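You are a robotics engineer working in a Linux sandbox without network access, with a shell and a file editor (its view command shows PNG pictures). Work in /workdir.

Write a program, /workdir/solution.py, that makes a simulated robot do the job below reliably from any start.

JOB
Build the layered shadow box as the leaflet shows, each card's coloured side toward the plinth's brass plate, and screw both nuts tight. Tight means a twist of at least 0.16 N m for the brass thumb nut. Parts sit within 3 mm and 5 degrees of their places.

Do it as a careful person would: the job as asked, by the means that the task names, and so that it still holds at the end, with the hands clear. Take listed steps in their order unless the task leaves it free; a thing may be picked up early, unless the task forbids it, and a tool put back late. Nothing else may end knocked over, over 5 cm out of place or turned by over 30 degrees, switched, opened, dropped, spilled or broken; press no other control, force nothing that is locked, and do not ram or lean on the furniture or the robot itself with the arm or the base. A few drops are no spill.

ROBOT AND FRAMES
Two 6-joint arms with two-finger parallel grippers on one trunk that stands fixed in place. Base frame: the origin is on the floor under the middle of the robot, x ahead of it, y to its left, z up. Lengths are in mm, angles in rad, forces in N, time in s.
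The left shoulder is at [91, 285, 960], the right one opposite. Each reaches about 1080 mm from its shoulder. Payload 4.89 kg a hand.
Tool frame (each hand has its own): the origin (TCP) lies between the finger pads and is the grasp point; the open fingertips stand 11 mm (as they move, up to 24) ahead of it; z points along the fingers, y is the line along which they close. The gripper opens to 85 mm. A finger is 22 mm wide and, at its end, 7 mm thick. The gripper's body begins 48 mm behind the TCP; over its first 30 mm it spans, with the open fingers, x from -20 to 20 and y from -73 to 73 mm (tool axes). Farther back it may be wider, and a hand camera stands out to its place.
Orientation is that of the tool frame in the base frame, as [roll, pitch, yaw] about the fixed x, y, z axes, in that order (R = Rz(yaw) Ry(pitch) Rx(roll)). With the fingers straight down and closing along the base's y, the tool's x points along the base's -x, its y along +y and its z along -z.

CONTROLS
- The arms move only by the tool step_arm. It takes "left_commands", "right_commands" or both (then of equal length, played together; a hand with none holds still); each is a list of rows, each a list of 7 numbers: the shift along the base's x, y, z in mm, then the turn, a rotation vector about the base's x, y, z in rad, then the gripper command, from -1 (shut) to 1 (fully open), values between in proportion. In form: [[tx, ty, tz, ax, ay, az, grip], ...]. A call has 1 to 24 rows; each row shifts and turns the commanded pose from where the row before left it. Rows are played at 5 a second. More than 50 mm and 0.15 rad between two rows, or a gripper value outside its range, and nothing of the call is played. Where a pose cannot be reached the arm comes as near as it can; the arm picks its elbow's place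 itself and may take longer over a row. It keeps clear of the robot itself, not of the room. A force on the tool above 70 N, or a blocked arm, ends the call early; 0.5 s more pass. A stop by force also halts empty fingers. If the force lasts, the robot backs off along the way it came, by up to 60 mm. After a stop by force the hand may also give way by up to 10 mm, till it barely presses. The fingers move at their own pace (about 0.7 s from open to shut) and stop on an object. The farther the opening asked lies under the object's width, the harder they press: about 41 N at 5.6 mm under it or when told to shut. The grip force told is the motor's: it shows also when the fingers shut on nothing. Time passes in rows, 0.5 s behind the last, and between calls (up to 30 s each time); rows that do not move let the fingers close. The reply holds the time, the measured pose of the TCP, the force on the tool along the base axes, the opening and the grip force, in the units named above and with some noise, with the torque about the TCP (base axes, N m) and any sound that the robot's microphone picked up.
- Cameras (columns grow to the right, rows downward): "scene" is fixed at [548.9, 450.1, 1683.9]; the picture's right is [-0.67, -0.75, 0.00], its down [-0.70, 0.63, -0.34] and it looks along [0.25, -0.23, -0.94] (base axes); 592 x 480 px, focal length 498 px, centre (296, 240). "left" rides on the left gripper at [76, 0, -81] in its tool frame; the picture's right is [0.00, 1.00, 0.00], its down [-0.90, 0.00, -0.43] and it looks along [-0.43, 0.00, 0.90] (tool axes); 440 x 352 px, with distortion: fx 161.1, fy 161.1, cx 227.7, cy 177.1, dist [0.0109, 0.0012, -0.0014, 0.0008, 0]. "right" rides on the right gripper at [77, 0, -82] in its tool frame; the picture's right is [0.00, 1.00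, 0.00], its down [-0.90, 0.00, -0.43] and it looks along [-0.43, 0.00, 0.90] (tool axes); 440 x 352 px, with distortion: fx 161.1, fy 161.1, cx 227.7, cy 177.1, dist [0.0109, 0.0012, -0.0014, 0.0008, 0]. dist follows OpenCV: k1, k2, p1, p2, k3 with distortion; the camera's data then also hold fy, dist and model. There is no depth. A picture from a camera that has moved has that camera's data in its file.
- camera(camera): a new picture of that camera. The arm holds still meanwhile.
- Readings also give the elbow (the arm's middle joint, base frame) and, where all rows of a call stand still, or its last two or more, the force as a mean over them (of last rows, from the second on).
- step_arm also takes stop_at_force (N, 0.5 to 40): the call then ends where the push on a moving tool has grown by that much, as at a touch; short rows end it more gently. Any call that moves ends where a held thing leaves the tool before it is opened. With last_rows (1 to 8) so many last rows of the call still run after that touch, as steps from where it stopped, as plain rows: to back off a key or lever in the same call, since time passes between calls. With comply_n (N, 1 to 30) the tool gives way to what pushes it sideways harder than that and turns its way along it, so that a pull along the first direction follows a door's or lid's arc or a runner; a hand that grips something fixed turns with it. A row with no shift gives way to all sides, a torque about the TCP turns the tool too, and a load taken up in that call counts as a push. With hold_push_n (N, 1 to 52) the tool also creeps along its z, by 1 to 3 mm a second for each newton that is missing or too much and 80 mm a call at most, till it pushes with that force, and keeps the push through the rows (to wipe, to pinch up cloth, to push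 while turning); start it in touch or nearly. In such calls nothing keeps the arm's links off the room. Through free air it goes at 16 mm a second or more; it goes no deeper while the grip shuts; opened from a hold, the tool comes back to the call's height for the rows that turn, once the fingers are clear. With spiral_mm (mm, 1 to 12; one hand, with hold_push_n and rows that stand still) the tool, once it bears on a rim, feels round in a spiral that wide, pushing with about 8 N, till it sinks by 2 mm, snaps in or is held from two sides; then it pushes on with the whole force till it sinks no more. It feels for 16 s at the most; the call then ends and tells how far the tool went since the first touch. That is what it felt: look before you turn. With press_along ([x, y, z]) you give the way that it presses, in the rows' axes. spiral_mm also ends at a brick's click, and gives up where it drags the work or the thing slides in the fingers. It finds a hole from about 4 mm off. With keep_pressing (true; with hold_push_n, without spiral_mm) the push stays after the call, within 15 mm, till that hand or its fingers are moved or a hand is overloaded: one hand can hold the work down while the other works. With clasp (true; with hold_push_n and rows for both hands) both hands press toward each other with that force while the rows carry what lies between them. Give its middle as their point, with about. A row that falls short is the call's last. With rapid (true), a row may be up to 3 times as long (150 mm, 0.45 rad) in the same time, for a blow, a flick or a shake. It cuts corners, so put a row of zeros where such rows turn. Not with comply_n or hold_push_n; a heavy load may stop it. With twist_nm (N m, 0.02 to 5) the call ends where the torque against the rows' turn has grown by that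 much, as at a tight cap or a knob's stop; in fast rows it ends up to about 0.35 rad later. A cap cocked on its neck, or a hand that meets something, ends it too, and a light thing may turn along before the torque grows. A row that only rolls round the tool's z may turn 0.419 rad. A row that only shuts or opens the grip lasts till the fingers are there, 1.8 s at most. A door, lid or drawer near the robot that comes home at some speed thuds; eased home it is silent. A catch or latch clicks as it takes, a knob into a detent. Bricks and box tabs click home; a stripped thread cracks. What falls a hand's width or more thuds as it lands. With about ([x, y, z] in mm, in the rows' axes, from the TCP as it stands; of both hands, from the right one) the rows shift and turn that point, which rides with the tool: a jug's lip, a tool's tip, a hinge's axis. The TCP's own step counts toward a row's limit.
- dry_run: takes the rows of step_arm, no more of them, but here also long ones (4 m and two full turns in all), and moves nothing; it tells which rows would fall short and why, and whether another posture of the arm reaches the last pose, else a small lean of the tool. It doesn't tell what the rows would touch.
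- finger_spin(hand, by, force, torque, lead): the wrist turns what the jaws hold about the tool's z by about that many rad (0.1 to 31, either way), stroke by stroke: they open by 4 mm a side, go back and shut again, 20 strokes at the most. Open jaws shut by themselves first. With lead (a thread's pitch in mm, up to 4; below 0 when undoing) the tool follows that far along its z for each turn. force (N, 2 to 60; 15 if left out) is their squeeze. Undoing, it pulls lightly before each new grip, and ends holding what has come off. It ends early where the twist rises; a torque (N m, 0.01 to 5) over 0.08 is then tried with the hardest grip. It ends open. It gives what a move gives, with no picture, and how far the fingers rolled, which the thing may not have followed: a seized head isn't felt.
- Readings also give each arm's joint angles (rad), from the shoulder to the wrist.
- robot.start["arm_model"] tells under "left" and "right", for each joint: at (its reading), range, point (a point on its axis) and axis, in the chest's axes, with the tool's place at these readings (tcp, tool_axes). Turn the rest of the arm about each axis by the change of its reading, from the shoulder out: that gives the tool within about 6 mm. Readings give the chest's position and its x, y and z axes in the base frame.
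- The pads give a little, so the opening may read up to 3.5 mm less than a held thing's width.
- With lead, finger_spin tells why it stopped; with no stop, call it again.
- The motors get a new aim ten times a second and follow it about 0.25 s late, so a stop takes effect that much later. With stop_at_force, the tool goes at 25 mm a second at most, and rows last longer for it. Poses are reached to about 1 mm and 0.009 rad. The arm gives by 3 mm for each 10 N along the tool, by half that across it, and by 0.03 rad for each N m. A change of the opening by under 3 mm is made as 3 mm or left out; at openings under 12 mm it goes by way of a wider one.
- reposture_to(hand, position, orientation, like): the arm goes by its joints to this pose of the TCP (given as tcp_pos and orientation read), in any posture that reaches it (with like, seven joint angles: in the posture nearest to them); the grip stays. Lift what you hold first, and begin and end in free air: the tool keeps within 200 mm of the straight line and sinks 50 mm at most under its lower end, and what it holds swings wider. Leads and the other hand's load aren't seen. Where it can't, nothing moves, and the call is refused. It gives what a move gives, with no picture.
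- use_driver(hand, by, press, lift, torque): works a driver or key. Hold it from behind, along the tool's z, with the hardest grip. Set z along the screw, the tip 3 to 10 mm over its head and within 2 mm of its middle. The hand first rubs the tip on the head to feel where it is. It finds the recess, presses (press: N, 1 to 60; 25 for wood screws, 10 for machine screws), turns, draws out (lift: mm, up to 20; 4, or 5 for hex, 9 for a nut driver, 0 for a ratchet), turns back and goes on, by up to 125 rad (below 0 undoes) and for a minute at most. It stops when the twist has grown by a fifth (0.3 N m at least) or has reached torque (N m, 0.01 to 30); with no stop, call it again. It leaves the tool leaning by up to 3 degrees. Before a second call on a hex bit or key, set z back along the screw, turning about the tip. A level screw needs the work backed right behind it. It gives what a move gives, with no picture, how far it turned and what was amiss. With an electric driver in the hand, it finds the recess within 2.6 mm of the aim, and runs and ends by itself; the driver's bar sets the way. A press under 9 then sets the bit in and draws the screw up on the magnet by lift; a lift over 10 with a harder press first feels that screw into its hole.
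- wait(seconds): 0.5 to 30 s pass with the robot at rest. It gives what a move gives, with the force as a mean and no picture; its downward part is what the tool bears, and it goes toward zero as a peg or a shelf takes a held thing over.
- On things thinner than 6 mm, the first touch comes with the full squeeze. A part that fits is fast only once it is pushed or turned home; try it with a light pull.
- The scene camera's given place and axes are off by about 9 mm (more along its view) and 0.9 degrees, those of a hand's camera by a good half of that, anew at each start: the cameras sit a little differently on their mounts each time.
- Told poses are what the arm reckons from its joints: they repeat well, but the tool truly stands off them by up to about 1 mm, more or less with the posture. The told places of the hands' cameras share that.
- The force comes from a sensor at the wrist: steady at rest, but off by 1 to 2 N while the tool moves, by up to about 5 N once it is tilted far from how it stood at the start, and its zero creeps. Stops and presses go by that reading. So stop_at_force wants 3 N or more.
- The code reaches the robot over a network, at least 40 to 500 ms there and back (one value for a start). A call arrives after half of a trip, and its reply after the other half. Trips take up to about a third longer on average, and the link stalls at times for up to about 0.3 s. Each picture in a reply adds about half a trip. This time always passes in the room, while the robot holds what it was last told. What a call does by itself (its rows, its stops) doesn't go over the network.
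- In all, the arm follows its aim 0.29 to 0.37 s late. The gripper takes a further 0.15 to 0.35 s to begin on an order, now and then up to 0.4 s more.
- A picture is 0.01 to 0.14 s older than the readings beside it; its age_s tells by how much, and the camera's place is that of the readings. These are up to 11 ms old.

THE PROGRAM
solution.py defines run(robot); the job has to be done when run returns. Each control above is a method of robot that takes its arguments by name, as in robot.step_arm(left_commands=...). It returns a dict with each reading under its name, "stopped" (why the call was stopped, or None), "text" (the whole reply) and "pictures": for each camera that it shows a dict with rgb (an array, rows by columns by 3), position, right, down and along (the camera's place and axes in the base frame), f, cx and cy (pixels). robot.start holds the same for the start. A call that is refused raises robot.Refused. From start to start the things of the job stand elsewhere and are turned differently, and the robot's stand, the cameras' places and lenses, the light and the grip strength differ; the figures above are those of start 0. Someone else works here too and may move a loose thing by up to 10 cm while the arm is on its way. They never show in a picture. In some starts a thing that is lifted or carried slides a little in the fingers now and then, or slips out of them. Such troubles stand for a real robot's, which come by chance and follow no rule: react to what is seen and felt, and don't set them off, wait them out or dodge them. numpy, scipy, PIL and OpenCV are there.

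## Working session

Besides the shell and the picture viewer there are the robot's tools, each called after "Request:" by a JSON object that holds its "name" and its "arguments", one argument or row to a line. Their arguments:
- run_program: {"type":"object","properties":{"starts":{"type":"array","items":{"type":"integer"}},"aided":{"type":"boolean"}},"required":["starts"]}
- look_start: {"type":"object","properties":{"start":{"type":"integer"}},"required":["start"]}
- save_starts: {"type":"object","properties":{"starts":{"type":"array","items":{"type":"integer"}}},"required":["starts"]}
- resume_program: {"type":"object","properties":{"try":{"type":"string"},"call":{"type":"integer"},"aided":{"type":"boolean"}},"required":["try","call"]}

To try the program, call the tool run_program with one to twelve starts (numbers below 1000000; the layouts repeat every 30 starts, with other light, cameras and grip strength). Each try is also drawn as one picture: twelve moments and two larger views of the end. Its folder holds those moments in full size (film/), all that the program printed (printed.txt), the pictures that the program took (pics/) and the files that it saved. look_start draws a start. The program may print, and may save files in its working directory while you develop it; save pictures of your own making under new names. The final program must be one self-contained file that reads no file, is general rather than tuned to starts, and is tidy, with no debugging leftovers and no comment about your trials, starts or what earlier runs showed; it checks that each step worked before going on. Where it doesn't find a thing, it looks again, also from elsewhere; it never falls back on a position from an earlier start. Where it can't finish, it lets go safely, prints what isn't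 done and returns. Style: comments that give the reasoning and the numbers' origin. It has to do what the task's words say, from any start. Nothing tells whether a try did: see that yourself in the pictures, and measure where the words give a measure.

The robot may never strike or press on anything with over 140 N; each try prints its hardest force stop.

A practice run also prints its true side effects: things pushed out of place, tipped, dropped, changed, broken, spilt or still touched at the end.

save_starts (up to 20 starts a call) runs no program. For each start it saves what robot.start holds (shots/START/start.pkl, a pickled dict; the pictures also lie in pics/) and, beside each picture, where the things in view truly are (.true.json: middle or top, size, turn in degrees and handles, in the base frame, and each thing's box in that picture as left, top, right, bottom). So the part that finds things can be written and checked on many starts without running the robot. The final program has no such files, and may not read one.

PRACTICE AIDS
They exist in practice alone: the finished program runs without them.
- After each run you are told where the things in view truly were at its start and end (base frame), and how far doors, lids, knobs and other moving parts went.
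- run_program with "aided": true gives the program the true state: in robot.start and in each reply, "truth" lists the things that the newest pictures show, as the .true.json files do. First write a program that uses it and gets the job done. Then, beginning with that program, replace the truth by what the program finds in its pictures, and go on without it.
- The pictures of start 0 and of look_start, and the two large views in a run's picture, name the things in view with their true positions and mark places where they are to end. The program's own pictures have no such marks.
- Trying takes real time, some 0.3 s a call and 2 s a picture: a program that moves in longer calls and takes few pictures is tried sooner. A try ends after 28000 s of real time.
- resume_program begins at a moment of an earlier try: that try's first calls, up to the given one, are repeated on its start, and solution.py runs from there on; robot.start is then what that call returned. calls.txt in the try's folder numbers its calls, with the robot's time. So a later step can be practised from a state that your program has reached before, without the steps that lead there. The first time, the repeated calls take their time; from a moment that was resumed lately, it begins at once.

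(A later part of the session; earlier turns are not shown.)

```bash
cd /workdir; cat src/b_vision.py
```

```text
# ------------------------------------------------------------------------------- how things look

# Colours as they show when lit from above, as shares of the cream board's colour.
PAINTS = {
    "board": (1.0, 1.0, 1.0), "table": (0.72, 0.57, 0.44), "holder": (0.77, 0.63, 0.51),
    "wall": (0.95, 0.86, 0.72), "walnut": (0.50, 0.40, 0.35), "brass": (0.79, 0.63, 0.29),
    "steel": (0.80, 0.81, 0.87), "paper": (1.05, 1.07, 1.13), "card's back": (0.78, 0.75, 0.75),
    "yellow card": (1.12, 0.99, 0.68), "pink card": (0.97, 0.62, 0.76),
    "purple card": (0.54, 0.41, 0.72), "blue card": (0.34, 0.52, 0.87),
    "green card": (0.27, 0.50, 0.37), "black card": (0.36, 0.36, 0.37),
    "clear pane": (0.88, 0.94, 0.98), "sun": (1.15, 0.62, 0.28),
}


def likeness(colours, paints, shade, leeway=0.25):
    """From 0 to 1, how well colours pass for these paints under about this much light."""
    lit = np.maximum((colours * paints).sum(-1) / (paints * paints).sum(-1), 0.01)
    hue = norm(colours - lit[..., None] * paints, axis=-1) / (0.015 + 0.03 * colours.mean(-1))
    return 1 / (1 + hue ** 4 / 4 + (np.log(lit / shade) / leeway) ** 4 / 16)


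class Outline:
    """Points along a thing's edges, each with the two faces that meet there.

    point and tangent are (n, 3). normal and span are (n, 2, 3): for each face, the way out of
    it and the way across it. paint is (n, 2, 3): the thing's colour, and that of its +y side.
    """

    def __init__(self, *arrays):
        self.arrays = arrays
        self.point, self.tangent, self.normal, self.span, self.paint = arrays

    def __getitem__(self, index):
        return Outline(*(array[index] for array in self.arrays))

    def __add__(self, other):
        return Outline(*map(np.concatenate, zip(self.arrays, other.arrays)))

    def top(self):
        return self[self.point[:, 2] == self.point[:, 2].max()]


def prism(corners, bottom, top, paint, rim, step=5.0, hole=False):
    """Outline of an upright prism on corners given anticlockwise; its ends are rim wide."""
    corners = np.c_[corners, np.zeros(len(corners))][::-1 if hole else 1]
    sides = np.roll(corners, -1, 0) - corners
    outward = np.cross(unit(sides), Z)
    rows = []

    def line(start, way, normals, spans):
        count = max(1, round(norm(way) / step))
        rows.extend((start + (k + 0.5) / count * way, unit(way), normals, spans, [PAINTS[paint]] * 2)
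                    for k in range(count))

    for k, (corner, side, out) in enumerate(zip(corners, sides, outward)):
        for level, up in ((top, Z), (bottom, -Z)):
            line(corner + level * Z, side, (up, out), (-rim * out, (bottom - top) * up))
        if np.cross(sides[k - 1], side)[2] > 0:
            line(corner + bottom * Z, (top - bottom) * Z, (outward[k - 1], out), (-sides[k - 1], side))
    return Outline(*map(np.array, zip(*rows)))


def oblong(x0, x1, y0, y1):
    return [(x0, y0), (x1, y0), (x1, y1), (x0, y1)]


def circle(radius, x=0.0, count=8):
    angles = np.arange(count) * 2 * np.pi / count
    return np.c_[x + radius * np.cos(angles), radius * np.sin(angles)]


def wall_outline():
    """Of the grooves, only their flared mouths in the top are seen from all sides."""
    teeth = [(x, y + aside) for y in GROOVE_PITCH * np.arange(-3, 4)
             for x, aside in ((10, -4.4), (4, -4.4), (4, 4.4), (10, 4.4))]
    back = [(10, 52), (4, 52), (4, 56), (-10, 56), (-10, -56), (4, -56), (4, -52), (10, -52)]
    comb = prism(back + teeth, 0, WALL_HEIGHT, "wall", 14)
    block = prism(back, 0, WALL_HEIGHT, "wall", 14, 7)
    bore = prism(circle(3.5, -3), 0, WALL_HEIGHT, "wall", 7, hole=True)
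    return block[block.point[:, 2] < WALL_HEIGHT] + comb.top() + bore.top()


# The lower edge of each card's window, from left to right as seen from its coloured side.
SKYLINES = {
    "pink card": [(-52, 57), (-25, 73), (-9, 57), (1, 62), (21, 50), (38, 59), (52, 53)],
    "purple card": [(-52, 51), (-28, 51), (22, 37), (52, 47)],
    "blue card": [(-52, 29), (11, 29), (17, 63), (27, 29), (52, 29)],
    "green card": [(-52, 29), (-43, 29), (-34, 70), (-22, 24), (52, 19)],
    "black card": [(-52, 15), (52, 15)],
}


def card_outline(name):
    """The rim and the front are coloured; the bars around a window are 10 mm wide."""
    card = prism(oblong(-62, 62, 0, CARD_HEIGHT), -1.5, 1.5, name, 10)
    if name in SKYLINES:
        card += prism(SKYLINES[name] + [(52, 88.5), (-52, 88.5)], -1.5, 1.5, name, 10, 8, hole=True)
    if name == "yellow card":       # only its painted sun tells top from bottom
        sun = prism(circle(11, 30, 12) + (0, 71), 0, 1.5, "sun", 11).top()
        sun.normal[:, 1], sun.span[:, 1] = sun.normal[:, 0], sun.span[:, 0]
        card += sun
    if name != "clear pane":
        card.paint[:, 1] = PAINTS["card's back"]
    upright = turn(X, 90)[:3, :3].round()
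    return Outline(*(array @ upright.T for array in card.arrays[:4]), card.paint)


OUTLINES = {
    "board": prism(oblong(-180, 180, -255, 255), -99, 0, "board", 50, 12).top(),
    "table": prism(oblong(-200, 400, -280, 340), -99, 0, "table", 20, 15).top(),
    "leaflet": prism(oblong(0, 297, -210, 210), -99, 0, "paper", 8, 15).top(),
    "holder": prism(oblong(-44, 44, -10, 10), 0, 14, "holder", 8, 8).top(),
    "pin": prism(circle(2.5, 0, 4), 0, 20, "holder", 2, 10),
    "plinth": (prism(oblong(-88, 88, -62, 62), 0, PLINTH_TOP, "walnut", 50)
               + prism(circle(2.5, -ROD_X, 4), PLINTH_TOP, ROD_TOP, "steel", 2, 20)
               + prism(circle(2.5, ROD_X, 4), PLINTH_TOP, ROD_TOP, "steel", 2, 20)),
    "wall": wall_outline(),
    "roof": (prism(oblong(-88, 88, -62, 62), 0, ROOF_THICKNESS, "walnut", 14)
             + prism(oblong(-50, 50, 9, 48), 0, ROOF_THICKNESS, "walnut", 14, hole=True)
             + prism(oblong(-50, 50, -48, -9), 0, ROOF_THICKNESS, "walnut", 14, hole=True)),
    "nut": prism(circle(12), NUT_COLLAR, NUT_HEIGHT, "brass", 9),
    **{name: card_outline(name) for name in LAYERS},
}


# ------------------------------------------------------------------------------- pictures


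class Camera:
    """What all pictures of one camera share: how it truly sits, and its colour cast."""

    def __init__(self):
        self.pose = np.eye(4)       # in the frame of the camera as it is told
        self.white = np.array([0.68, 0.65, 0.58])       # the board's colour in its pictures


# Points on edges in a picture: the index of the pose, the place in the camera's frame, how many
# pixels a step along each camera axis moves the point inward across its edge, how many pixels
# wide the face inside is, and that face's paint and share of light.
Edges = collections.namedtuple("Edges", "pose seen pull width paint shade")


class View:
    """One picture, freed of lens distortion, with the boxes of what the arms put in its way."""

    def __init__(self, picture, camera, blinds):
        self.camera, self.blinds = camera, blinds
        self.known = self.depth = None      # the last boxes asked about, and depths found for them
        self.told = frame(picture["position"], picture["along"], picture["right"])
        self.focal, self.middle = picture["f"], np.array([picture["cx"], picture["cy"]])
        self.size = np.array(picture["rgb"].shape[1::-1])
        lens, ideal = (np.array([[self.focal, 0, picture["cx"]], [0, fy, picture["cy"]], [0, 0, 1]])
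                       for fy in (picture["fy"], self.focal))
        maps = cv2.initUndistortRectifyMap(lens, np.array(picture["dist"], float), None, ideal,
                                           tuple(self.size), cv2.CV_32FC1)
        # Blur spreads light, so edges stay in place only once the picture's gamma is undone.
        light = (picture["rgb"].astype(np.float32) / 255) ** 2.2
        self.light = cv2.remap(light, *maps, cv2.INTER_CUBIC).clip(0, 1)
        self.smooth = cv2.GaussianBlur(self.light ** (1 / 2.2), (0, 0), 0.6)

    @property
    def pose(self):
        return self.told @ self.camera.pose

    def project(self, seen):
        """Pixels of points given in the camera's frame."""
        return self.middle + self.focal * seen[..., :2] / np.maximum(seen[..., 2:], 1.0)

    def rays(self, pixels):
        """The ways, in the base frame and 1 mm deep, in which these pixels look."""
        return np.c_[(pixels - self.middle) / self.focal, np.ones(len(pixels))] @ self.pose[:3, :3].T

    def colours(self, pixels):
        pixels = np.clip(np.rint(pixels).astype(int), 0, self.size - 1)
        return self.smooth[pixels[..., 1], pixels[..., 0]] / self.camera.white

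    def shows(self, seen, blinds):
        """Which of these points are in the picture and behind none of the boxes."""
        pixels = self.project(seen)
        inside = (seen[:, 2] > 25) & ((pixels > 15) & (pixels < self.size - 15)).all(1)
        if blinds is not self.known:
            self.known, self.depth = blinds, np.zeros(self.size.prod())
        cells = (np.rint(pixels[inside] / 1.5) @ (1, self.size[0])).astype(int)
        new = np.unique(cells[self.depth[cells] == 0])
        rays = self.rays(1.5 * np.c_[new % self.size[0], new // self.size[0]])
        boxes = Boxes.join([self.blinds, blinds])
        boxes.half += 1.0
        self.depth[new] = boxes.hit(self.pose[:3, 3], rays)
        inside[inside] = self.depth[cells] > seen[inside, 2] - 7
        return inside

    def edges(self, outline, poses, blinds):
        """The outline's points that make clear edges in this picture, for an array of poses."""
        rel = inv(self.pose) @ poses
        sight = outline.point - inv(rel)[:, None, :3, 3]
        facing = np.einsum("nki,hni->hnk", outline.normal, sight) < 0
        pose, point = np.nonzero(facing.any(2))
        sight, facing, spin = sight[pose, point], facing[pose, point], rel[pose, :3, :3]
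        plane = np.cross(sight, outline.tangent[point])
        seen, pull = (np.einsum("pij,pj->pi", spin, v) for v in (sight, plane))
        scale = self.focal / np.maximum(seen[:, 2:] * norm(pull[:, :2], axis=1, keepdims=True), 1e-6)
        wide = np.einsum("pki,pi->pk", outline.span[point], plane * scale)
        # An edge must not point at the camera, and a crease is blurred into the next edge
        # unless both its faces are some pixels wide.
        good = norm(plane, axis=1) > 0.25 * norm(sight, axis=1)
        good &= ~facing.all(1) | (abs(wide).min(1) > 3.5)
        good[good] = self.shows(seen[good], blinds)
        pose, point, seen, pull, wide, facing = (a[good] for a in (pose, point, seen, pull * scale, wide, facing))
        # The colour is judged on the wider face; past a narrow one lies the hidden one's opposite.
        face = np.arange(len(pose)), np.argmax(np.minimum(abs(wide), 4) + 0.1 * facing, axis=1)
        normal = outline.normal[point][face] * np.where(facing[face], 1, -1)[:, None]
        # The light comes from above: an upright face gets 0.62 of what a level one gets.
        shade = 0.62 + 0.38 * (normal * poses[pose, 2, :3]).sum(1).clip(0, 1)
        # Colour is blurred more than brightness, so a face under 4 pixels wide looks greyer.
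        wide, paint = wide[face][:, None], outline.paint[point, (normal[:, 1] > 0.5).astype(int)]
        paint += (paint.mean(1, keepdims=True) - paint) * np.clip(0.5 - abs(wide) / 8, 0, 0.35)
        return Edges(pose, seen, pull * np.sign(wide), abs(wide[:, 0]), paint, shade)

    def beside(self, edges, reach):
        """The colours up to reach pixels inside, and that far outside, each edge."""
        pixels, inward = self.project(edges.seen), unit(edges.pull[:, :2])
        return (self.colours(pixels + np.minimum(edges.width / 2, reach)[:, None] * inward),
                self.colours(pixels - reach * inward))

    def offsets(self, edges, reach):
        """How many pixels inward of each point the picture's edge lies, and from 0 to 1 how
        clear that edge is. Of the edges within reach, one with the right colour inside wins."""
        steps = np.arange(-reach - 1, reach + 1.1, 0.5)
        inward = unit(edges.pull[:, None, :2])
        line = self.project(edges.seen)[:, None] + steps[:, None] * inward
        profile = sum(cv2.remap(self.light, (line + k * inward[..., ::-1] * (1, -1)).astype(np.float32),
                                None, cv2.INTER_CUBIC) for k in (-1, 0, 1)) / 3
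        slope = norm(profile[:, 2:] - profile[:, :-2], axis=2)
        before, here, after = slope[:, :-2], slope[:, 1:-1], slope[:, 2:]
        places = steps[2:-2] + 0.25 * (before - after) / np.minimum(before + after - 2 * here, -1e-9)
        contrast = np.where((here >= before) & (here >= after), here, 0.0)
        contrast /= np.sqrt(profile[:, 2:-2].mean(2).clip(0.01))    # grain makes about 0.03
        inside = self.colours(line[:, 2:-2] + np.minimum(edges.width / 2, 2)[:, None, None] * inward)
        match = 0.2 + 0.8 * likeness(inside, edges.paint[:, None], edges.shade[:, None])
        best = np.argmax(np.sqrt(contrast) * match * np.exp(-0.5 * (steps[2:-2] / reach) ** 2), axis=1)
        best = np.arange(len(best)), best
        return places[best].clip(-reach - 1, reach + 1), match[best] * (contrast[best] / 0.15 - 0.2).clip(0, 1)

    def strokes(self, paints):
        """The ends, in pixels, of straight edges that have one of these paints on their right."""
        detector = cv2.createLineSegmentDetector(quant=1.0)
        red, green, blue = np.moveaxis(self.smooth / self.camera.white, 2, 0)
        found = [detector.detect(np.uint8(np.clip(200 * image, 0, 255)))[0]
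                 for image in (green, blue, 0.6 + 2 * (red - green), 0.6 + 2 * (blue - green))]
        ends = np.vstack([np.zeros((0, 1, 4))] + [some for some in found if some is not None]).reshape(-1, 2, 2)
        ends = np.vstack([ends, ends[:, ::-1]])
        way = ends[:, 1] - ends[:, 0]
        beside = (ends[:, :1] + np.array([[0.25], [0.5], [0.75]]) * way[:, None]
                  + 2.5 * unit(way)[:, None, ::-1] * (-1, 1))
        match = np.max([likeness(self.colours(beside), paint, 0.8) for paint in paints], axis=0).mean(1)
        merit = match * norm(way, axis=1)
        return ends[np.argsort(-merit)[:min(160, np.count_nonzero(merit > 7))]]

    def oblongs(self, paints, width, height):
        """Poses of the middle of an oblong of this size for each three edges that may bound it.

        The first and the third edge are parallel, so they run along the line that their planes
        of sight share. The second is square to that, and its known length gives the distance.
        """
        ends = self.strokes(paints)
        start, end = (unit(self.rays(ends[:, k])) for k in (0, 1))
        plane = unit(np.cross(start, end))
        corner = np.cross(plane[:, None], plane)
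        square, corner = norm(corner, axis=2), unit(corner)
        gaps = norm(corner - end[:, None], axis=2), norm(corner - start, axis=2)
        length = norm(end - start, axis=1)
        follows = ((square > 0.3) & (np.maximum(*gaps) < 0.25)
                   & (gaps[0] + 0.6 * length[:, None] < norm(corner - start[:, None], axis=2))
                   & (gaps[1] + 0.6 * length < norm(corner - end, axis=2)))
        a, b, c = np.nonzero(follows[:, :, None] & follows)
        p, q = corner[a, b], corner[b, c]
        inward = unit(np.cross(plane[a], plane[c]))
        inward *= np.sign((inward * plane[b]).sum(1, keepdims=True))
        along = unit(np.cross(inward, plane[b]))
        along *= np.sign((np.cross(p, along) * plane[b]).sum(1, keepdims=True))
        far = (np.cross(along, q) * plane[b]).sum(1, keepdims=True) / norm(np.cross(p, q), axis=1, keepdims=True)
        poses = []
        for base, side, x in ((width, height, along), (height, width, inward)):
            poses.append(shift(self.pose[:3, 3] - base * far * p + (base * along + side * inward) / 2))
            z = along + inward - x
            poses[-1][:, :3, :3] = np.stack([x, np.cross(z, x), z], 2)
        return np.concatenate(poses)


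# ------------------------------------------------------------------------------- matching


def evidence(views, outline, poses, blinds, reach=2.0):
    """For each pose, the sum of what speaks for it, and the number of points in sight.

    A point counts 1 if the colour inside it is right and differs from that outside it.
    """
    total, count = np.zeros((2, len(poses)))
    for view in views:
        edges = view.edges(outline, poses, blinds)
        inside, outside = view.beside(edges, reach)
        match = likeness(inside, edges.paint, edges.shade)
        edge = np.clip(norm(inside - outside, axis=1) / 0.15, 0, 1)
        total += np.bincount(edges.pose, 0.15 * match + 0.1 * edge + 0.75 * match * edge, len(poses))
        count += np.bincount(edges.pose, minlength=len(poses))
    return total, count


def merit_of(views, outline, poses, blinds, reach=2.0):
    """Evidence beyond what chance gives, so that more points in sight are no gain as such."""
    total, count = evidence(views, outline, poses, blinds, reach)
    return total - 0.25 * count


def nudge(twist):
    """Poses for shifts along, and turns about, a frame's own axes."""
    return shift(twist[..., :3]) @ turn(twist[..., 3:])


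def climb(rate, poses, slack, middle, dice, effort=300):
    """Improve each pose by random steps about this middle, first as large as the slack and
    then ever smaller, while rate(poses, reach) looks ever more closely. Best first."""
    for size in (1.0, 0.8, 0.6, 0.45, 0.3, 0.2, 0.15, 0.1):
        twists = size * dice.normal(size=(len(poses), max(24, effort // len(poses)), 6)) * slack
        twists *= dice.random(twists.shape) < 0.6
        twists[:, 0] = 0
        steps = nudge(twists.reshape(-1, 6)).reshape(len(poses), -1, 4, 4)
        tries = poses[:, None] @ shift(middle) @ steps @ shift(-middle)
        merit = rate(tries.reshape(-1, 4, 4), 2 + 0.3 * size * max(slack[:3])).reshape(len(poses), -1)
        poses = tries[np.arange(len(poses)), merit.argmax(1)]
    return poses[np.argsort(-merit.max(1))]


def lever(points, pull):
    """How far small shifts and turns of a frame move points in it across their edges."""
    return np.hstack([pull, np.radians(np.cross(points, pull))])


def fit(views, things, loose, scenery, reaches=(3, 2, 1.5, 1.5)):
    """Move cameras and things until the things' edges lie on the pictures' edges.

    loose maps each tuple of cameras or things that may move as one to its slack: how far it is
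    likely to be off along and about the first one's axes. scenery is all that may be in the
    way. Each round of weighted least squares looks for edges within its reach, in pixels.
    """
    slack = np.concatenate([np.array(amounts, float) for amounts in loose.values()])
    begun = {member: member.pose for group in loose for member in group}
    state = np.zeros(len(slack))
    for reach in reaches:
        parts = []
        for view, thing in itertools.product(views, things):
            blinds = Boxes.join([other.boxes for other in scenery if other is not thing])
            edges = view.edges(OUTLINES[thing.name], thing.pose[None], blinds)
            seen, pull = edges.seen, edges.pull
            rows = np.zeros((len(seen), len(loose), 6))
            for k, group in enumerate(loose):
                if view.camera in group:
                    rows[:, k] = -lever(seen, pull)
                elif thing in group:
                    back = inv(group[0].pose) @ view.pose
                    rows[:, k] = lever(carry(back, seen), pull @ back[:3, :3].T)
            if len(seen):
                parts.append((rows.reshape(len(seen), -1) * slack, *view.offsets(edges, reach)))
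        if not parts:
            return
        matrix, offsets, clearness = map(np.concatenate, zip(*parts))
        step = np.zeros(len(state))
        for _ in range(6):
            miss = (offsets - matrix @ step) / (0.25 * reach)
            weight = clearness / (1 + miss ** 2)
            normal = matrix.T @ (weight[:, None] * matrix) + np.eye(len(state))
            step = np.linalg.solve(normal, matrix.T @ (weight * offsets) - state)
        state += step
        for member, pose in begun.items():
            member.pose = pose
        for group, twist in zip(loose, (state * slack).reshape(-1, 6)):
            move = begun[group[0]] @ nudge(twist) @ inv(begun[group[0]])
            for member in group:
                member.pose = move @ member.pose


# ------------------------------------------------------------------------------- brass


def brass_shares(view):
    """For each pixel, from 0 to 1, how much of it shows brass.

    Green exceeds blue by 0.37 of their sum in brass and by 0.13 in the table. At a patch's
    blurred rim, the green that the background does not explain is compared with that inside.
    """
    def near(values, where, reach):
        total, count = (cv2.GaussianBlur(np.float32(a), (0, 0), reach) for a in (values * where, where))
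        return (total + 1e-6) / (count + 1e-6)

    _, green, blue = np.moveaxis(view.smooth / view.camera.white, 2, 0)
    core = np.uint8(green - blue > 0.24 * (green + blue) + 0.015)
    core = cv2.morphologyEx(core, cv2.MORPH_OPEN, np.ones((3, 3)))      # dark seams look yellow too
    rim = cv2.dilate(core, np.ones((5, 5))) > 0
    green, blue = green ** 2.2, blue ** 2.2
    excess = green - blue * np.clip(near(green, ~rim, 3) / near(blue, ~rim, 3), 0.8, 2)
    return rim * np.clip(excess / near(excess, core, 1.5), 0, 1)


class Brass:
    """The pixels around a place, to be compared with how a nut would fill them.

    Shiny brass shows no steady edges, but it is yellower than the board and the table, and
    the nut's hole is dark. Pixels that have something yellow behind them do not count.
    """

    def __init__(self, views, place, blinds, yellow):
        grid = np.array(list(itertools.product(np.arange(-25, 25.1, 1.25), repeat=2)))
        grid = grid[norm(grid, axis=1) <= 25]
        parts = []
        for view in views:
            eye, seen = view.pose[:3, 3], carry(inv(view.pose), place)
            scale = view.focal / max(seen[2], 25.0)
            pixels = view.project(seen) + scale * grid
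            rays = unit(view.rays(pixels))
            depth = Boxes.join([view.blinds, blinds]).hit(eye, rays)
            good = ((pixels > 8) & (pixels < view.size - 8)).all(1) & (seen[2] > 25)
            good &= (depth > norm(seen) - 20) & (yellow.hit(eye, rays) > depth + 5)
            brass, green = (cv2.remap(np.float32(image), np.float32(pixels[None]), None, cv2.INTER_LINEAR)[0]
                            for image in (brass_shares(view), view.smooth[..., 1]))
            brass = np.clip(5 * (brass - 0.5), -1, 1)
            usual = np.median(green[good & (brass > 0)]) if (good & (brass > 0)).any() else 0.01
            dark = np.clip((0.75 - green / usual) / 0.3, 0, 1)
            weight = np.full(len(grid), min(1.25 * scale, 1.0) ** 2)
            parts.append(np.c_[np.tile(eye - place, (len(grid), 1)), rays, depth, brass, dark, weight][good])
        self.place, table = place, np.vstack(parts).astype(np.float32)
        self.eyes, self.rays = table[:, :3], table[:, 3:6]
        self.depth, self.brass, self.dark, self.weight = table[:, 6:].T

    def fill(self, poses):
        """For each pose, which pixels show the nut, and which of them its hole."""
        axis, foot = (a.astype(np.float32) for a in (poses[:, :3, 2], poses[:, :3, 3] - self.place))
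        level = axis @ self.eyes.T - (axis * foot).sum(1, keepdims=True)
        rise = axis @ self.rays.T + 1e-6
        # The squared distance of a ray's point from the nut's axis is a t^2 + 2 b t + c.
        a = np.maximum(1 - rise ** 2, 1e-6)
        b = (self.eyes * self.rays).sum(1) - foot @ self.rays.T - level * rise
        c = (self.eyes ** 2).sum(1) - 2 * foot @ self.eyes.T + (foot ** 2).sum(1, keepdims=True) - level ** 2
        ends = [(height - level) / rise for height in (0, NUT_COLLAR, NUT_HEIGHT)]
        filled = False
        for radius, low, high in ((6, *ends[:2]), (12, *ends[1:])):
            root = np.sqrt(np.maximum(b * b - a * (c - radius ** 2), 0))
            enter = np.maximum((-b - root) / a, np.minimum(low, high))
            filled |= (enter < np.minimum((root - b) / a, np.maximum(low, high))) & (enter < self.depth + 1)
        near = np.minimum(ends[0], ends[2])
        return filled, filled & ((a * near + 2 * b) * near + c < 3 ** 2)

    def rate(self, poses, _=None):
        filled, hole = self.fill(poses)
        return filled @ (self.weight * self.brass) + hole @ (self.weight * (4 * self.dark - 1 - self.brass))

    def support(self, pose):
        """The share, of all pixels that are brass or should be, of those that are both."""
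        filled, brass = self.fill(pose[None])[0][0], self.brass > 0
        return self.weight[filled & brass].sum() / max(self.weight[filled | brass].sum(), 40)


class Ground:
    """The heights around a place, millimetre by millimetre, for resting a nut on them."""

    SKIN = np.vstack([np.c_[circle(radius, count=20), np.full(20, height)] for radius, height in (
        (6, 0), (9, NUT_COLLAR), (12, NUT_COLLAR), (12, NUT_HEAD), (12, NUT_HEIGHT), (7, NUT_HEIGHT))])

    def __init__(self, place, blinds):
        above = place + np.c_[np.indices((81, 81)).reshape(2, -1).T - 40, np.full(81 * 81, 200)]
        self.place = place
        height = 200 - blinds.hit(above, 0 * above - Z).clip(0, 500).reshape(81, 81)
        self.height = cv2.erode(height, np.ones((3, 3)))        # edges are known to a millimetre only

    def lift(self, poses):
        """How far the nut has to rise from each pose to just touch the ground."""
        points = self.SKIN @ poses[:, :3, :3].transpose(0, 2, 1) + (poses[:, None, :3, 3] - self.place)
        index = np.clip(np.rint(points[..., :2]).astype(int) + 40, 0, 80)
        return (self.height[index[..., 0], index[..., 1]] - points[..., 2]).max(1)

    def rest(self, poses):
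        return shift(0, 0, self.lift(poses)) @ poses

    def wobble(self, poses):
        """From 0 to 1, how readily the nut would sink by tipping about its centre of mass."""
        tips = shift(9.2 * Z) @ turn(np.array([X, Y, -X, -Y]), 5) @ shift(-9.2 * Z)
        sink = self.lift(poses) - np.min([self.lift(poses @ tip) for tip in tips], axis=0)
        return np.clip(sink / 0.3 - 0.3, 0, 1)
```

```bash
cd /workdir; sed -n 1,330p src/b_sight.py
```

```text
# ------------------------------------------------------------------------------- looking

# A hand's camera in the tool's frame, and how far it may sit off that (mm and degrees).
CAMERA = shift(76, 0, -81) @ frame(np.zeros(3), (-0.431, 0, 0.902), Y)
MOUNT_SLACK = np.array([5, 5, 10, 0.6, 0.6, 0.6])

# What belongs to the board, in the board's frame: the cards' holders and the walls' pins.
HOLDERS = [(-70, 182), (0, 182), (70, 182), (140, 182), (5, -182), (72, -182), (140, -182)]
PINS = [(-68, -182), (-134, -182)]

# Eye, target and the picture's upward direction for a first round over the board, in its
# frame. They look in from three sides, which is what tells how the camera sits.
ROUND = [((-220, 110, 270), (20, 170, 40), -X), ((-20, 60, 300), (30, 200, 0), Y),
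         ((-200, 0, 230), (60, 0, 10), -X), ((-20, -40, 300), (0, -190, 0), -Y),
         ((-220, -120, 270), (0, -170, 40), -X)]

STANDING = np.array([1, 1, 0, 0, 0, 0.6])       # the ways a thing can move, in mm and degrees
LOOSE = np.array([1, 1, 1, 0.8, 0.8, 0.8])
HALF_TURNS = turn(np.vstack([0 * X, X, Y, Z]), 180)

# The ways a carried part can move between the pads.
IN_HAND = {"wall": (0.4, 1.5, 3, 1, 0.3, 0.3), "card": (1.5, 0.4, 3, 0.3, 2, 0.3),
           "roof": (1.5, 0.4, 3, 0.3, 1, 0.3), "nut": (1, 1, 1, 0, 0, 0)}
PLAY = (0.5, 0.5, 0.5, 0.3, 0.3, 0.3)           # of a wall or the roof on the rods

BORNE_OUT = 0.3         # share of an outline that pictures must bear out; chance gives about 0.1
BRASS_BORNE_OUT = 0.6   # the same for a nut's patch of brass, where a good match gives 0.9


def aim(eye, target, up, above=15):
    """The tool pose that shows the target so many degrees over the picture's middle, where
    the fingers do not cover it."""
    ahead = unit(np.asarray(target, float) - eye)
    return frame(eye, ahead, np.cross(ahead, up)) @ turn(X, -above) @ inv(CAMERA)


def distinct(poses, middle):
    """The first of the poses for each place, to 15 mm, and each rough direction."""
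    keys = np.c_[(poses @ shift(middle))[:, :3, 3] / 15, 1.5 * abs(poses[:, :3, 1])]
    return poses[np.sort(np.unique(np.rint(keys), axis=0, return_index=True)[1])]


class Sight:
    """Finds the things in the hands' pictures and keeps the world's poses up to date."""

    def __init__(self, world):
        self.world = world
        self.cameras = {"left": Camera(), "right": Camera()}
        self.dice = np.random.default_rng(0)
        self.fresh = None           # the thing that was last found from close by

    # -- taking pictures

    def look(self, hand="left"):
        world = self.world
        picture = world.robot.camera(camera=hand)["pictures"][hand]
        arms = Boxes.join([world.left.boxes(), world.right.boxes()])
        return View(picture, self.cameras[hand], Boxes(arms.frames[0], arms.half))

    def look_from(self, pose):
        arm = self.world.left
        arm.travel(pose, None if arm.load else 0.0)
        return self.look()

    def look_at(self, points, blinds, nearest, earlier, front=None):
        """A picture from a free place that has most of these points in sight, is close to
        them, and is on another side than the earlier pictures. Points on a face have a front."""
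        arm, target = self.world.left, points.mean(0)
        around, steep, far = np.array(list(itertools.product(
            range(0, 360, 30), (15, 35, 55), nearest * np.array([1, 1.3, 1.65, 2.1])))).T
        ways = (turn(Z, around) @ turn(Y, steep))[:, :3, 2]
        eyes = target + far[:, None] * ways
        shown = np.array([(blinds.hit(eye, points - eye) > 0.98).mean() for eye in eyes])
        before = np.array([0 * Z] + [unit(view.pose[:3, 3] - target) for view in earlier])
        merit = shown ** 2 * (0.2 + norm(ways[:, None] - before, axis=2).min(1).clip(0, 0.7)) / far
        if front is not None:
            merit *= (ways @ front).clip(0, 0.7) ** 3
        ups = turn(Z, np.arange(5, 360, 45))[:, :3, 0]
        poses = np.array([aim(eye, target, up, 22) for eye in eyes for up in ups])
        effort = norm(poses[:, :3, :3] - arm.pose[:3, :3], axis=(1, 2))
        merit = np.repeat(merit, len(ups)) * (1 - 0.07 * effort) * (arm.spare(poses) > 3)
        best = np.argsort(-merit)[:min(300, np.count_nonzero(merit))]
        free = arm.laden(poses[best], 20.0).gap(self.world.obstacles(arm, arm.load)) > 15
        for pose in poses[best[free]][:8]:
            with contextlib.suppress(NoWay):
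                return [self.look_from(pose)]
        return []

    def look_closely(self, thing):
        """Two pictures of the thing from different sides."""
        points, views = carry(thing.pose, OUTLINES[thing.name].point[::3]), []
        for _ in range(2):
            views += self.look_at(points + Z, self.blinds(thing), 140 if thing.kind == "nut" else 210, views)
        return views

    # -- matching one thing

    def blinds(self, *without):
        """The boxes of all things but these and what is built on them."""
        gone = [part for thing in without for part in self.world.family(thing)]
        return Boxes.join([thing.boxes for thing in self.world.things if thing not in gone])

    def overlap(self, thing, poses):
        """How deep the thing would sink into others in these poses; a pin may be in a wall's hole."""
        return -SOLIDS[thing.kind].at(poses).gap(self.blinds(thing, *self.world.all("pin")), 0.0)

    def support(self, things, views):
        """The share of these things' edges in sight that the pictures show, to within half a
        pixel and half a millimetre."""
        scores = [np.zeros(0)]
        for thing, view in itertools.product(things, views):
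            blinds = Boxes.join([other.boxes for other in self.world.things if other is not thing])
            edges = view.edges(OUTLINES[thing.name], thing.pose[None], blinds)
            if len(edges.seen):
                offsets, clearness = view.offsets(edges, 1.5)
                leeway = 0.5 * np.hypot(1, view.focal / edges.seen[:, 2])
                scores.append(np.sqrt(clearness) * np.exp(-(offsets / leeway) ** 2))
        scores = np.concatenate(scores)
        return scores.sum() / max(len(scores), 25)

    def rater(self, thing, views, thinning=1, resting=False):
        """A function that rates poses of the thing. One that is resting has to touch something,
        must not sink into anything, and is more likely upright than not."""
        outline, blinds = OUTLINES[thing.name][::thinning], self.blinds(thing)

        def rate(poses, reach):
            merit = merit_of(views, outline, poses, blinds, reach)
            if resting:
                points = outline.point @ poses[:, :3, :3].transpose(0, 2, 1) + poses[:, None, :3, 3]
                gap = blinds.distance(points.reshape(-1, 3)).reshape(len(poses), -1).min(1)
                loss = 0.5 * np.clip((abs(gap) - 0.7 * reach) / (2 * reach), 0, 1)
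                merit -= abs(merit) * (loss + 0.04 * (1 - poses[:, 2, 2]))
            return merit

        return rate

    def fallen_poses(self, thing, views):
        """Some quite different poses that put the thing's large face on edges in the pictures."""
        stance = {"card": np.eye(4), "wall": turn(Z, 90), "roof": turn(X, 90)}[thing.kind]
        outline, table = OUTLINES[thing.name], self.world.one("table")
        size = abs(stance[:3, :3] @ np.ptp(outline.point, axis=0))
        faces = np.concatenate([view.oblongs(outline.paint[0], size[0], size[2]) for view in views[-4:]])
        faces = faces[(abs(carry(inv(table.pose), faces[:, :3, 3]) - (30, 30, 90)) < (280, 330, 115)).all(1)]
        faces = faces[np.unique(np.rint(np.c_[faces[:, :3, 3] / 5, 12 * abs(faces[:, :3, 1]),
                                              6 * abs(faces[:, :3, 0])]), axis=0, return_index=True)[1]]
        poses = np.concatenate([faces @ half @ stance @ shift(-thing.middle) for half in HALF_TURNS[:2]])
        if not len(poses):
            return poses
        rate = self.rater(thing, views, 1 + len(outline.point) // 40)
        merit = np.concatenate([rate(poses[k:k + 2000], 4.0) for k in range(0, len(poses), 2000)])
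        poses = climb(rate, poses[np.argsort(-merit)[:60]], 5 * LOOSE, thing.middle, self.dice)
        return distinct(poses[self.overlap(thing, poses) < 15], thing.middle)[:10]

    def rough_poses(self, thing, views, upright):
        """Some quite different poses that put the thing where the views agree on its colour.

        Each 5 mm cell over the table gets the share of views that show the colour there. A
        pose is good if cells just inside its edges have a high share and those outside a low one.
        """
        if thing.kind == "nut":
            return self.brass_spots(thing, views)
        if not upright:
            return self.fallen_poses(thing, views)
        outline, blinds, dice = OUTLINES[thing.name], self.blinds(thing), self.dice
        shape = np.array([124, 128, 36])
        corner = self.world.one("table").place + (-210, -290, 0)
        cells = corner + 5.0 * np.indices(shape).reshape(3, -1).T
        votes, seen_by = np.zeros((2, len(cells)))
        for view in views:
            seen = carry(inv(view.pose), cells)
            shown = view.shows(seen, blinds)
            votes[shown] += likeness(view.colours(view.project(seen[shown])), outline.paint[0, 0], 0.8)
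            seen_by += shown
        share = votes / (seen_by + 0.7)
        spans = outline.span.reshape(-1, 3)
        odds = norm(spans, axis=1).clip(0, 10)
        some = dice.choice(len(spans), 70, p=odds / odds.sum())
        probes = np.vstack([outline.point[some // 2] + way * unit(spans[some]) for way in (4, -7)])

        def rate(poses, _):
            points = probes @ poses[:, :3, :3].transpose(0, 2, 1) + (poses[:, None, :3, 3] - corner)
            index = np.clip(np.rint(points / 5).astype(int), 0, shape - 1)
            values = share.reshape(shape)[index[..., 0], index[..., 1], index[..., 2]]
            return values[:, :70].sum(1) - 0.6 * values[:, 70:].sum(1)

        count = 40000
        poses = turn(Z, dice.uniform(0, 360, count))
        # What lies loose has something under it, which rules out most of the cells.
        odds = share ** 4 * (abs(blinds.distance(cells)) < 130) + 1e-9
        anchors = np.einsum("nij,nj->ni", poses[:, :3, :3], dice.choice(probes[:70], count))
        poses[:, :3, 3] = dice.choice(cells, count, p=odds / odds.sum()) - anchors
        poses[:, 2, 3] = self.world.one("board").place[2]
        poses = distinct(poses[np.argsort(-rate(poses, 0))[:3000]], thing.middle)[:200]
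        poses = climb(rate, poses, 12 * STANDING, thing.middle, dice)
        return distinct(poses[self.overlap(thing, poses) < 15], thing.middle)[:16]

    def match(self, thing, views, poses, upright):
        """Match the thing from these rough poses; returns whether the pictures bear it out.

        The best matches are compared with their half turns, which look much alike.
        """
        if not len(poses):
            return False
        if thing.kind == "nut":
            return self.match_nut(thing, views, poses)
        slack = 8 * (STANDING if upright else LOOSE)
        rate = self.rater(thing, views, 1 + len(OUTLINES[thing.name].point) // 100, not upright)
        best = climb(rate, poses, slack, thing.middle, self.dice)[:2, None]
        turns = shift(thing.middle) @ (HALF_TURNS[::3] if upright else HALF_TURNS) @ shift(-thing.middle)
        poses = climb(self.rater(thing, views, 1, not upright), (best @ turns).reshape(-1, 4, 4),
                      slack / 3, thing.middle, self.dice)
        if thing.kind == "plinth":      # its outline does not tell front from back
            poses = poses @ HALF_TURNS[3 * (poses[:, :3, 0] @ thing.pose[:3, 0] < 0)]
        if not self.refit(thing, views, slack / 3, poses):
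            return False
        if not upright:
            self.set_level(thing, views)
        return self.overlap(thing, thing.pose[None])[0] < 8

    def set_level(self, thing, views):
        """A thing that nearly stands on the board or the table does stand on it."""
        board = self.world.one("board")
        on_board = (abs(carry(inv(board.pose), thing.place)[:2]) < SOLIDS["board"].half[0, :2]).all()
        floor = (board if on_board else self.world.one("table")).place[2]
        if tilt_of(thing.pose) < 1.5 and abs(thing.place[2] - floor) < 4:
            middle = carry(thing.pose, thing.middle)
            thing.pose = frame((*middle[:2], floor), Z, thing.pose[:3, 0])
            fit(views, [thing], {(thing,): 3 * STANDING}, self.world.things, (2, 1.5))

    # -- matching a nut

    def yellow(self, nut):
        """The boxes of what could pass for this nut: the leaflet has brass in its drawings."""
        world = self.world
        return Boxes.join([Boxes.of((-37, 37, -64, -61, 2, 18)).at(world.one("plinth").pose)] + [
            Boxes(thing.boxes.frames, thing.boxes.half + 1.5) for thing in world.things
            if thing.name in ("nut", "yellow card", "leaflet") and thing is not nut])

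    def brass_around(self, nut, views, pose):
        return Brass(views, carry(pose, nut.middle), self.blinds(nut), self.yellow(nut))

    def brass_spots(self, nut, views):
        """Upright poses for the nut on what lies behind each brass patch in the pictures."""
        blinds, yellow, spots = self.blinds(nut), self.yellow(nut), [np.zeros((0, 4))]
        for view in views:
            _, _, sizes, middles = cv2.connectedComponentsWithStats(np.uint8(brass_shares(view) > 0.5))
            eye, rays = view.pose[:3, 3], view.rays(middles[1:])
            depth = blinds.hit(eye, rays).clip(0, 1000)
            area = sizes[1:, cv2.CC_STAT_AREA] * (depth / view.focal) ** 2      # all of it has 300 to 600
            good = (area > 60) & (area < 1500) & (depth < 700) & (rays[:, 2] < -0.2)
            good &= np.minimum(yellow.hit(eye, rays) - 5, view.blinds.hit(eye, rays)) > depth
            heads = eye + (depth + NUT_HEAD / rays[:, 2])[:, None] * rays
            spots.append(np.c_[heads - NUT_HEAD * Z, abs(area - 550)][good])
        spots = np.vstack(spots)
        return distinct(shift(spots[np.argsort(spots[:, 3]), :3]), nut.middle)

    def match_nut(self, nut, views, poses):
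        """Rest the nut upright at each of these places, and at the best one in all stances."""
        def rest(near, stances, slack):
            brass = self.brass_around(nut, views, near)
            ground = Ground(brass.place, self.blinds(nut))

            def rate(poses, _=None):
                merit = brass.rate(ground.rest(poses))
                return merit - abs(merit) * (0.1 * ground.wobble(poses) + 0.03 * (1 - poses[:, 2, 2]))

            poses = shift(brass.place) @ stances @ shift(-nut.middle)
            best = ground.rest(climb(rate, poses, slack, nut.middle, self.dice, 100)[:1])
            return rate(best)[0], brass.support(best[0]), best[0]

        upright = np.eye(4)[None]
        near = max((rest(pose, upright, 5 * STANDING) for pose in poses[:12]), key=first)[2]
        # On level ground it can also lean on its collar, lie on its side or lie on its head.
        stances = turn(Z, np.arange(0, 850, 45)[:17]) @ turn(Y, np.repeat((40, 90, 180), (8, 8, 1)))
        standing, askew = rest(near, upright, 2 * STANDING), rest(near, stances, np.array([3, 3, 3, 15, 15, 0]))
        # A little tilt always fits a little better, as it makes up for small errors.
        _, support, nut.pose = askew if tilt_of(askew[2]) > 12 and askew[0] > 1.02 * standing[0] else standing
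        return support > BRASS_BORNE_OUT

    # -- searching

    def hunt(self, thing, views, upright, guesses=(), patience=12):
        """Search these pictures for the thing, and then more of them, each of the place nearest
        to its last one that has not been seen from two sides yet. Returns whether it is found."""
        world, blinds = self.world, self.blinds(thing)
        grid = np.array(list(itertools.product(range(-190, 280, 20), range(-270, 340, 20), [18])))
        spots = carry(world.one("table").pose, grid)
        spots = spots[(blinds.distance(spots) > 8) & np.isinf(blinds.hit(spots, 0 * spots + Z))]
        last, views = thing.pose, list(views)
        for left in range(patience, -1, -1):
            poses = np.array([*guesses, *self.rough_poses(thing, views, upright)] if len(views) > 1 else [])
            if (self.match(thing, views, poses, upright)
                    and self.match(thing, self.look_closely(thing), thing.pose[None], upright)):
                return True
            world.put(thing, last)
            looks = sum((view.shows(carry(inv(view.pose), spots), blinds) for view in views), 0 * spots[:, 0])
            open_spots = spots[looks < 2]
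            if not len(open_spots):
                views, open_spots = [], spots
            apart = norm(open_spots[:, None] - open_spots, axis=2) < 100
            focus = np.argmax(np.sqrt(apart.sum(1)) / (100 + norm(open_spots - thing.place, axis=1)))
            views += self.look_at(open_spots[apart[focus]], blinds, 220, views[-2:]) if left else []
            spots = spots[norm(spots - open_spots[focus], axis=1) > 30]
        return False

    def find_nuts(self, views, patience):
        """Look for the nuts that have not been found yet."""
        world = self.world
        while len(world.all("nut")) < 2:
            nut = Thing("nut", "nut", world.one("board").pose)
            if not self.hunt(nut, views, False, patience=patience):
                return
            world.things.append(nut)

    # -- the first look round

    def find_board(self, view):
        """The board lies on a table about 740 high, somewhere before the left arm. What stands
        on it is not known yet and hides much of its edge, so the table's edge is matched too."""
        world = self.world
        world.things = []
        outline = OUTLINES["board"] + OUTLINES["table"]
        outline.point[len(OUTLINES["board"].point):, 2] -= BOARD_THICKNESS
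        nothing = self.blinds()

        def rate(poses, reach):
            return evidence([view], outline, poses, nothing, reach)[0]
```

```bash
cd /workdir; sed -n 331,580p src/b_sight.py
```

```text
        x, y, yaw = self.dice.uniform((650, 50, -20), (950, 500, 20), (4000, 3)).T
        poses = shift(x, y, 740 + BOARD_THICKNESS) @ turn(Z, yaw)
        poses = poses[np.argsort(-rate(poses, 8.0))[:20]]
        board = climb(rate, poses, np.array([20, 20, 0, 0, 0, 3]), 0 * Z, self.dice)[0]
        holders = [board @ shift(x, y, 0) @ turn(Z, 90) for x, y in HOLDERS]
        world.things = [
            Thing("board", "board", board), Thing("table", "table", board @ shift(-BOARD_THICKNESS * Z)),
            Thing("leaflet", "leaflet", board @ shift(188.5, 0, -BOARD_THICKNESS) @ turn(Y, -60)),
            *(Thing("holder", "holder", pose) for pose in holders),
            *(Thing("pin", "pin", board @ shift(x, y, 0)) for x, y in PINS),
            *(Thing(name, "card", pose) for name, pose in zip(LAYERS, holders))]
        return merit_of([view], OUTLINES["board"], board[None], self.blinds(world.one("board")))[0] > 0

    def balance(self, views):
        """Take the camera's colour cast and brightness from the lit parts of the board."""
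        board = self.world.one("board")
        blinds = self.blinds(board)
        colours = [view.beside(view.edges(OUTLINES["board"], board.pose[None], blinds), 6)[0] for view in views]
        views[0].camera.white = views[0].camera.white * np.percentile(np.vstack(colours), 65, axis=0)

    def adjust(self, views, things, reaches):
        """Fit the camera's seat and these things to the pictures, all together."""
        world = self.world
        loose = {(views[0].camera,): MOUNT_SLACK,
                 (world.one("board"), *world.all("holder"), *world.all("pin"), *world.all("card")): 8 * STANDING,
                 (world.one("table"), world.one("leaflet")): 8 * STANDING}
        for thing in things:
            if thing.kind in ("plinth", "roof", "wall", "card"):
                loose[thing,] = (4, 0, 0, 0, 0, 0) if thing.kind == "card" else 4 * STANDING
        fit(views, things, loose, world.things, reaches)

    def calibrate(self):
        """Find the board and how the left camera sits; returns the pictures taken for it."""
        world, camera = self.world, self.cameras["left"]
        for y in (300, 180, 380):
            views = [self.look_from(aim(np.array([570.0, y, 1160]), (800, y, 750), -X))]
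            if not self.find_board(views[0]):
                continue
            board = world.one("board").pose
            views += [self.look_from(aim(carry(board, eye), carry(board, target), up))
                      for eye, target, up in ROUND]
            # A fit that took wrong edges for the board's is begun anew from another guess.
            for _ in range(6):
                self.balance(views[:1])
                self.adjust(views, world.things[:3], (12, 10, 8, 6, 4, 3))
                self.balance(views)
                if self.support(world.things[:1], views) > 0.45:
                    return views
                camera.pose = nudge(MOUNT_SLACK * self.dice.normal(size=6))
                self.find_board(views[0])
        raise GiveUp("the board is not in sight")

    def sort_cards(self, views):
        """Tell which card stands in which holder, and which way it faces."""
        cards = self.world.all("card")
        poses = np.array([[card.pose @ half @ shift(along * X) for half in HALF_TURNS[::3]
                           for along in range(-12, 13, 4)] for card in cards])
        merit = np.array([[merit_of(views, OUTLINES[name], row, blinds) for name in LAYERS]
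                          for row, blinds in zip(poses, map(self.blinds, cards))])
        for slot, layer in zip(*linear_sum_assignment(-merit.max(2))):
            cards[layer].pose = poses[slot, merit[slot, layer].argmax()]

    def face_plinth(self, views):
        """Turn the plinth's frame so that its -y face is the one with the brass plate."""
        plinth = self.world.one("plinth")
        plate = np.array([(x, -63, z) for x in range(-28, 29, 4) for z in (8, 12)])
        blinds, views = self.blinds(plinth), list(views)
        for attempt in range(5):
            votes = 0.0
            for view, (sign, half) in itertools.product(views, zip((1, -1), HALF_TURNS[::3])):
                seen = carry(inv(view.pose) @ plinth.pose @ half, plate)
                squarely = unit(carry(inv(plinth.pose @ half), view.pose[:3, 3]) - plate[0])[1] < -0.4
                colours = view.colours(view.project(seen[view.shows(seen, blinds) & squarely]))
                # Blue over green is about 0.5 in brass and 0.85 in walnut.
                votes += sign * np.clip((0.72 - colours[:, 2] / colours[:, 1]) / 0.1, -1, 1).sum()
            if abs(votes) > 15:
                plinth.pose = plinth.pose @ HALF_TURNS[0 if votes > 0 else 3]
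                return
            side = plinth.pose @ HALF_TURNS[3 * (attempt % 2)]
            views += self.look_at(carry(side, plate - 2 * Y), self.blinds(), 200, views[-2:], -side[:3, 1])
        raise GiveUp("the plinth's brass plate is not in sight")

    def survey(self):
        """Find everything. Each thing found tells what hides what, so the large ones go first."""
        world = self.world
        views = self.calibrate()
        self.sort_cards(views)
        known, middle, options = world.things, world.one("board").pose, []
        # The plinth and the roof can pass for each other, so either is tried first.
        for kinds in itertools.permutations(("plinth", "roof")):
            world.things = list(known)
            for thing in (Thing(kind, kind, middle) for kind in kinds):
                if self.match(thing, views, self.rough_poses(thing, views, True), True):
                    world.things.append(thing)
            options.append((sum(self.support([thing], views) for thing in world.things[len(known):]),
                            world.things))
        world.things = max(options, key=first)[1]
        for kind in [kind for kind in ("plinth", "roof") if not world.all(kind)] + ["wall", "wall"]:
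            thing = Thing(kind, kind, middle)
            if not (self.match(thing, views, self.rough_poses(thing, views, True), True)
                    or self.hunt(thing, views, True)):
                raise GiveUp(f"the {kind} is nowhere to be seen")
            world.things.append(thing)
        self.adjust(views, world.things, (3, 2, 1.5, 1.5))
        self.face_plinth(views)
        self.find_nuts(views, 3)        # one that hides behind a card shows once the cards are in

    # -- keeping track

    def watch(self):
        """A picture of the box from the front, by the right camera."""
        helper, place = self.world.right, self.world.one("plinth").place
        # Held upright, the camera would bring the wrist's last joint to its end.
        post = aim(place + (-320, -110, 190), place + (0, 0, 130), Z + 0.8 * Y, 20)
        if norm(between(helper.pose, post)[0]) > 15:
            helper.travel(post)
        return self.look("right")

    def calibrate_right(self):
        """Find how the right camera sits, by what the left one has found."""
        world, camera = self.world, self.cameras["right"]
        views, white, fits = [self.watch()], camera.white, []
        things = [thing for thing in world.things if thing.kind != "nut"]
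        for guess in range(5):
            camera.pose, camera.white = nudge(min(guess, 1) * MOUNT_SLACK * self.dice.normal(size=6)), white
            self.balance(views)
            fit(views, things, {(camera,): MOUNT_SLACK}, world.things, (8, 6, 4, 3, 2, 1.5))
            self.balance(views)
            fits.append((self.support(things, views), camera.pose, camera.white))
        _, camera.pose, camera.white = max(fits, key=first)

    def views_of(self, part):
        """The left camera has a card edge-on, and the roof hides the box from it."""
        return [self.watch(), self.look()] if part.kind in ("card", "roof") else [self.look()]

    def landmarks(self, thing):
        """The thing, and of the box on a plinth what has clear edges: the cards stand in shade."""
        return [part for part in self.world.family(thing) if part is thing or part.kind in ("wall", "roof")]

    def refit(self, part, views, slack, starts, reaches=(3, 2, 1.5, 1.5)):
        """Fit the part from each of these poses, the likeliest first, and keep the best fit if
        the pictures bear it out; returns whether they do. A built part is fitted with the plinth."""
        world = self.world
        if part.kind == "nut":
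            brass = self.brass_around(part, views, starts[len(starts) // 2])
            best = climb(brass.rate, starts, np.array(slack), part.middle, self.dice)[0]
            found = brass.support(best) > BRASS_BORNE_OUT
            part.pose = best if found else part.pose
            return found
        base = world.one("plinth") if part in world.built else part
        things, marks = world.family(base), list(dict.fromkeys([part, *self.landmarks(base)]))
        loose = {(mark,): PLAY for mark in marks if mark is not base}
        loose.update({tuple(things): 2 * STANDING, tuple(world.family(part)): slack})

        def restore(poses):
            for thing, pose in zip(things, poses):
                thing.pose = pose

        def verdict():
            # Among many look-alike edges, a match off the likeliest pose has to be clearly better.
            support = self.support(self.landmarks(part), views)
            moved = norm(carry(part.pose, part.middle) - carry(starts[0], part.middle))
            return support - 0.07 * np.clip(moved / 2.5 - 1, 0, 1), support, [thing.pose for thing in things]

        begun = [thing.pose for thing in things]
        world.put(part, starts[0])
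        fits = [verdict()]
        for start in starts:
            restore(begun)
            world.put(part, start)
            fit(views, marks, loose, world.things, reaches)
            fits.append(verdict())
        _, support, poses = max(fits, key=first)
        restore(poses if support > BORNE_OUT else begun)
        return support > BORNE_OUT

    def rivals(self, thing, views):
        """Poses to compare with the thing's. A wall looks much the same when turned round, and a
        plinth or roof that has been pushed along its own edges still matches in part."""
        if thing.kind == "wall":
            return [thing.pose @ shift(thing.middle) @ HALF_TURNS[3] @ shift(-thing.middle)]
        if thing.kind not in ("plinth", "roof"):
            return []
        top = next((part for part in self.world.family(thing) if part.kind == "roof"), thing)
        rate = self.rater(top, views, 1 + len(OUTLINES[top.name].point) // 100)
        twists = self.dice.uniform(-1, 1, (600, 6)) * (1, 1, 0, 0, 0, 0.3) * (self.dice.random((600, 6)) < 0.7)
        starts = top.pose @ nudge(twists * self.dice.choice((15, 50), (600, 1)))
        best = climb(rate, starts[np.argsort(-rate(starts, 4.0))[:8]], 4 * STANDING, top.middle, self.dice)
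        return best[:2] @ inv(top.pose) @ thing.pose

    def still_there(self, thing, views):
        """Follow a shift of the thing; returns whether it is in sight near where it was."""
        # A card's foot stays in its holder, but it may lean by 4 degrees.
        slack = (1, 0.5, 0, 1.5, 0, 0.3) if thing.kind == "card" else 2.5 * STANDING
        starts = np.array([thing.pose, *self.rivals(thing, views)])
        return self.refit(thing, views, slack, starts, (5, 3, 2, 1.5, 1.5))

    def confirm(self, thing):
        """Look once more before the fingers go down; returns whether they may.

        The view from just over the fingers may be poor. So a thing that has only now been found
        from close by is trusted: the fingers will feel if it is gone.
        """
        thing = self.world.one("plinth") if thing in self.world.built else thing
        fresh, self.fresh, before = self.fresh, None, thing.pose
        if self.still_there(thing, [self.look()]):
            return max(map(norm, between(before, thing.pose))) < 8
        return thing is fresh

    def find_again(self, thing, *guesses):
        """Look closely at each of the poses that the thing may have, and failing that hunt for it."""
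        views, self.fresh = [], thing
        for pose in guesses or [thing.pose]:
            self.world.put(thing, pose)
            close = self.look_closely(thing)
            views += close
            if self.match_nut(thing, close, pose[None]) if thing.kind == "nut" else self.still_there(thing, close):
                return
        if len(self.world.family(thing)) > 1:
            # The box cannot have gone far, and the fingers will feel if it is not where it was.
            self.hunt(thing, views, True, [thing.pose], patience=2)
        elif not self.hunt(thing, views, thing.kind == "plinth", guesses):
            raise GiveUp(f"the {thing.name} is nowhere to be seen")

    def check_load(self):
        """See how far the load has slid in the fingers, and where the plinth stands; returns
        whether the plinth is in sight."""
        arm = self.world.left
        load, views = arm.load, self.views_of(arm.load)
        slides = shift(0, 0, -np.arange(0, 4 if load.kind == "nut" else 16, 4))
        slid = np.array([load.pose, *(slides @ arm.pose @ arm.first_hold)])
        in_sight = self.still_there(self.world.one("plinth"), views)
        if self.refit(load, views, IN_HAND[load.kind], slid):
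            arm.hold = inv(arm.pose) @ load.pose
        return in_sight

    def height_over_seat(self, part, seat):
        """Note the part as built; returns how high it looks to stand over its seat, or infinity
        if it is not seen there."""
        world, plinth = self.world, self.world.one("plinth")
        world.built[part], part.pose = seat, plinth.pose @ seat
        starts = shift(0, 0, np.arange(0, 25, 5)) @ part.pose
        found = self.refit(part, self.views_of(part), (0.5, 0.5, 3, 0.7, 0.7, 0.3), starts)
        height = part.place[2] - (plinth.pose @ seat)[2, 3]
        world.put(plinth, plinth.pose)
        return height if found else np.inf
```

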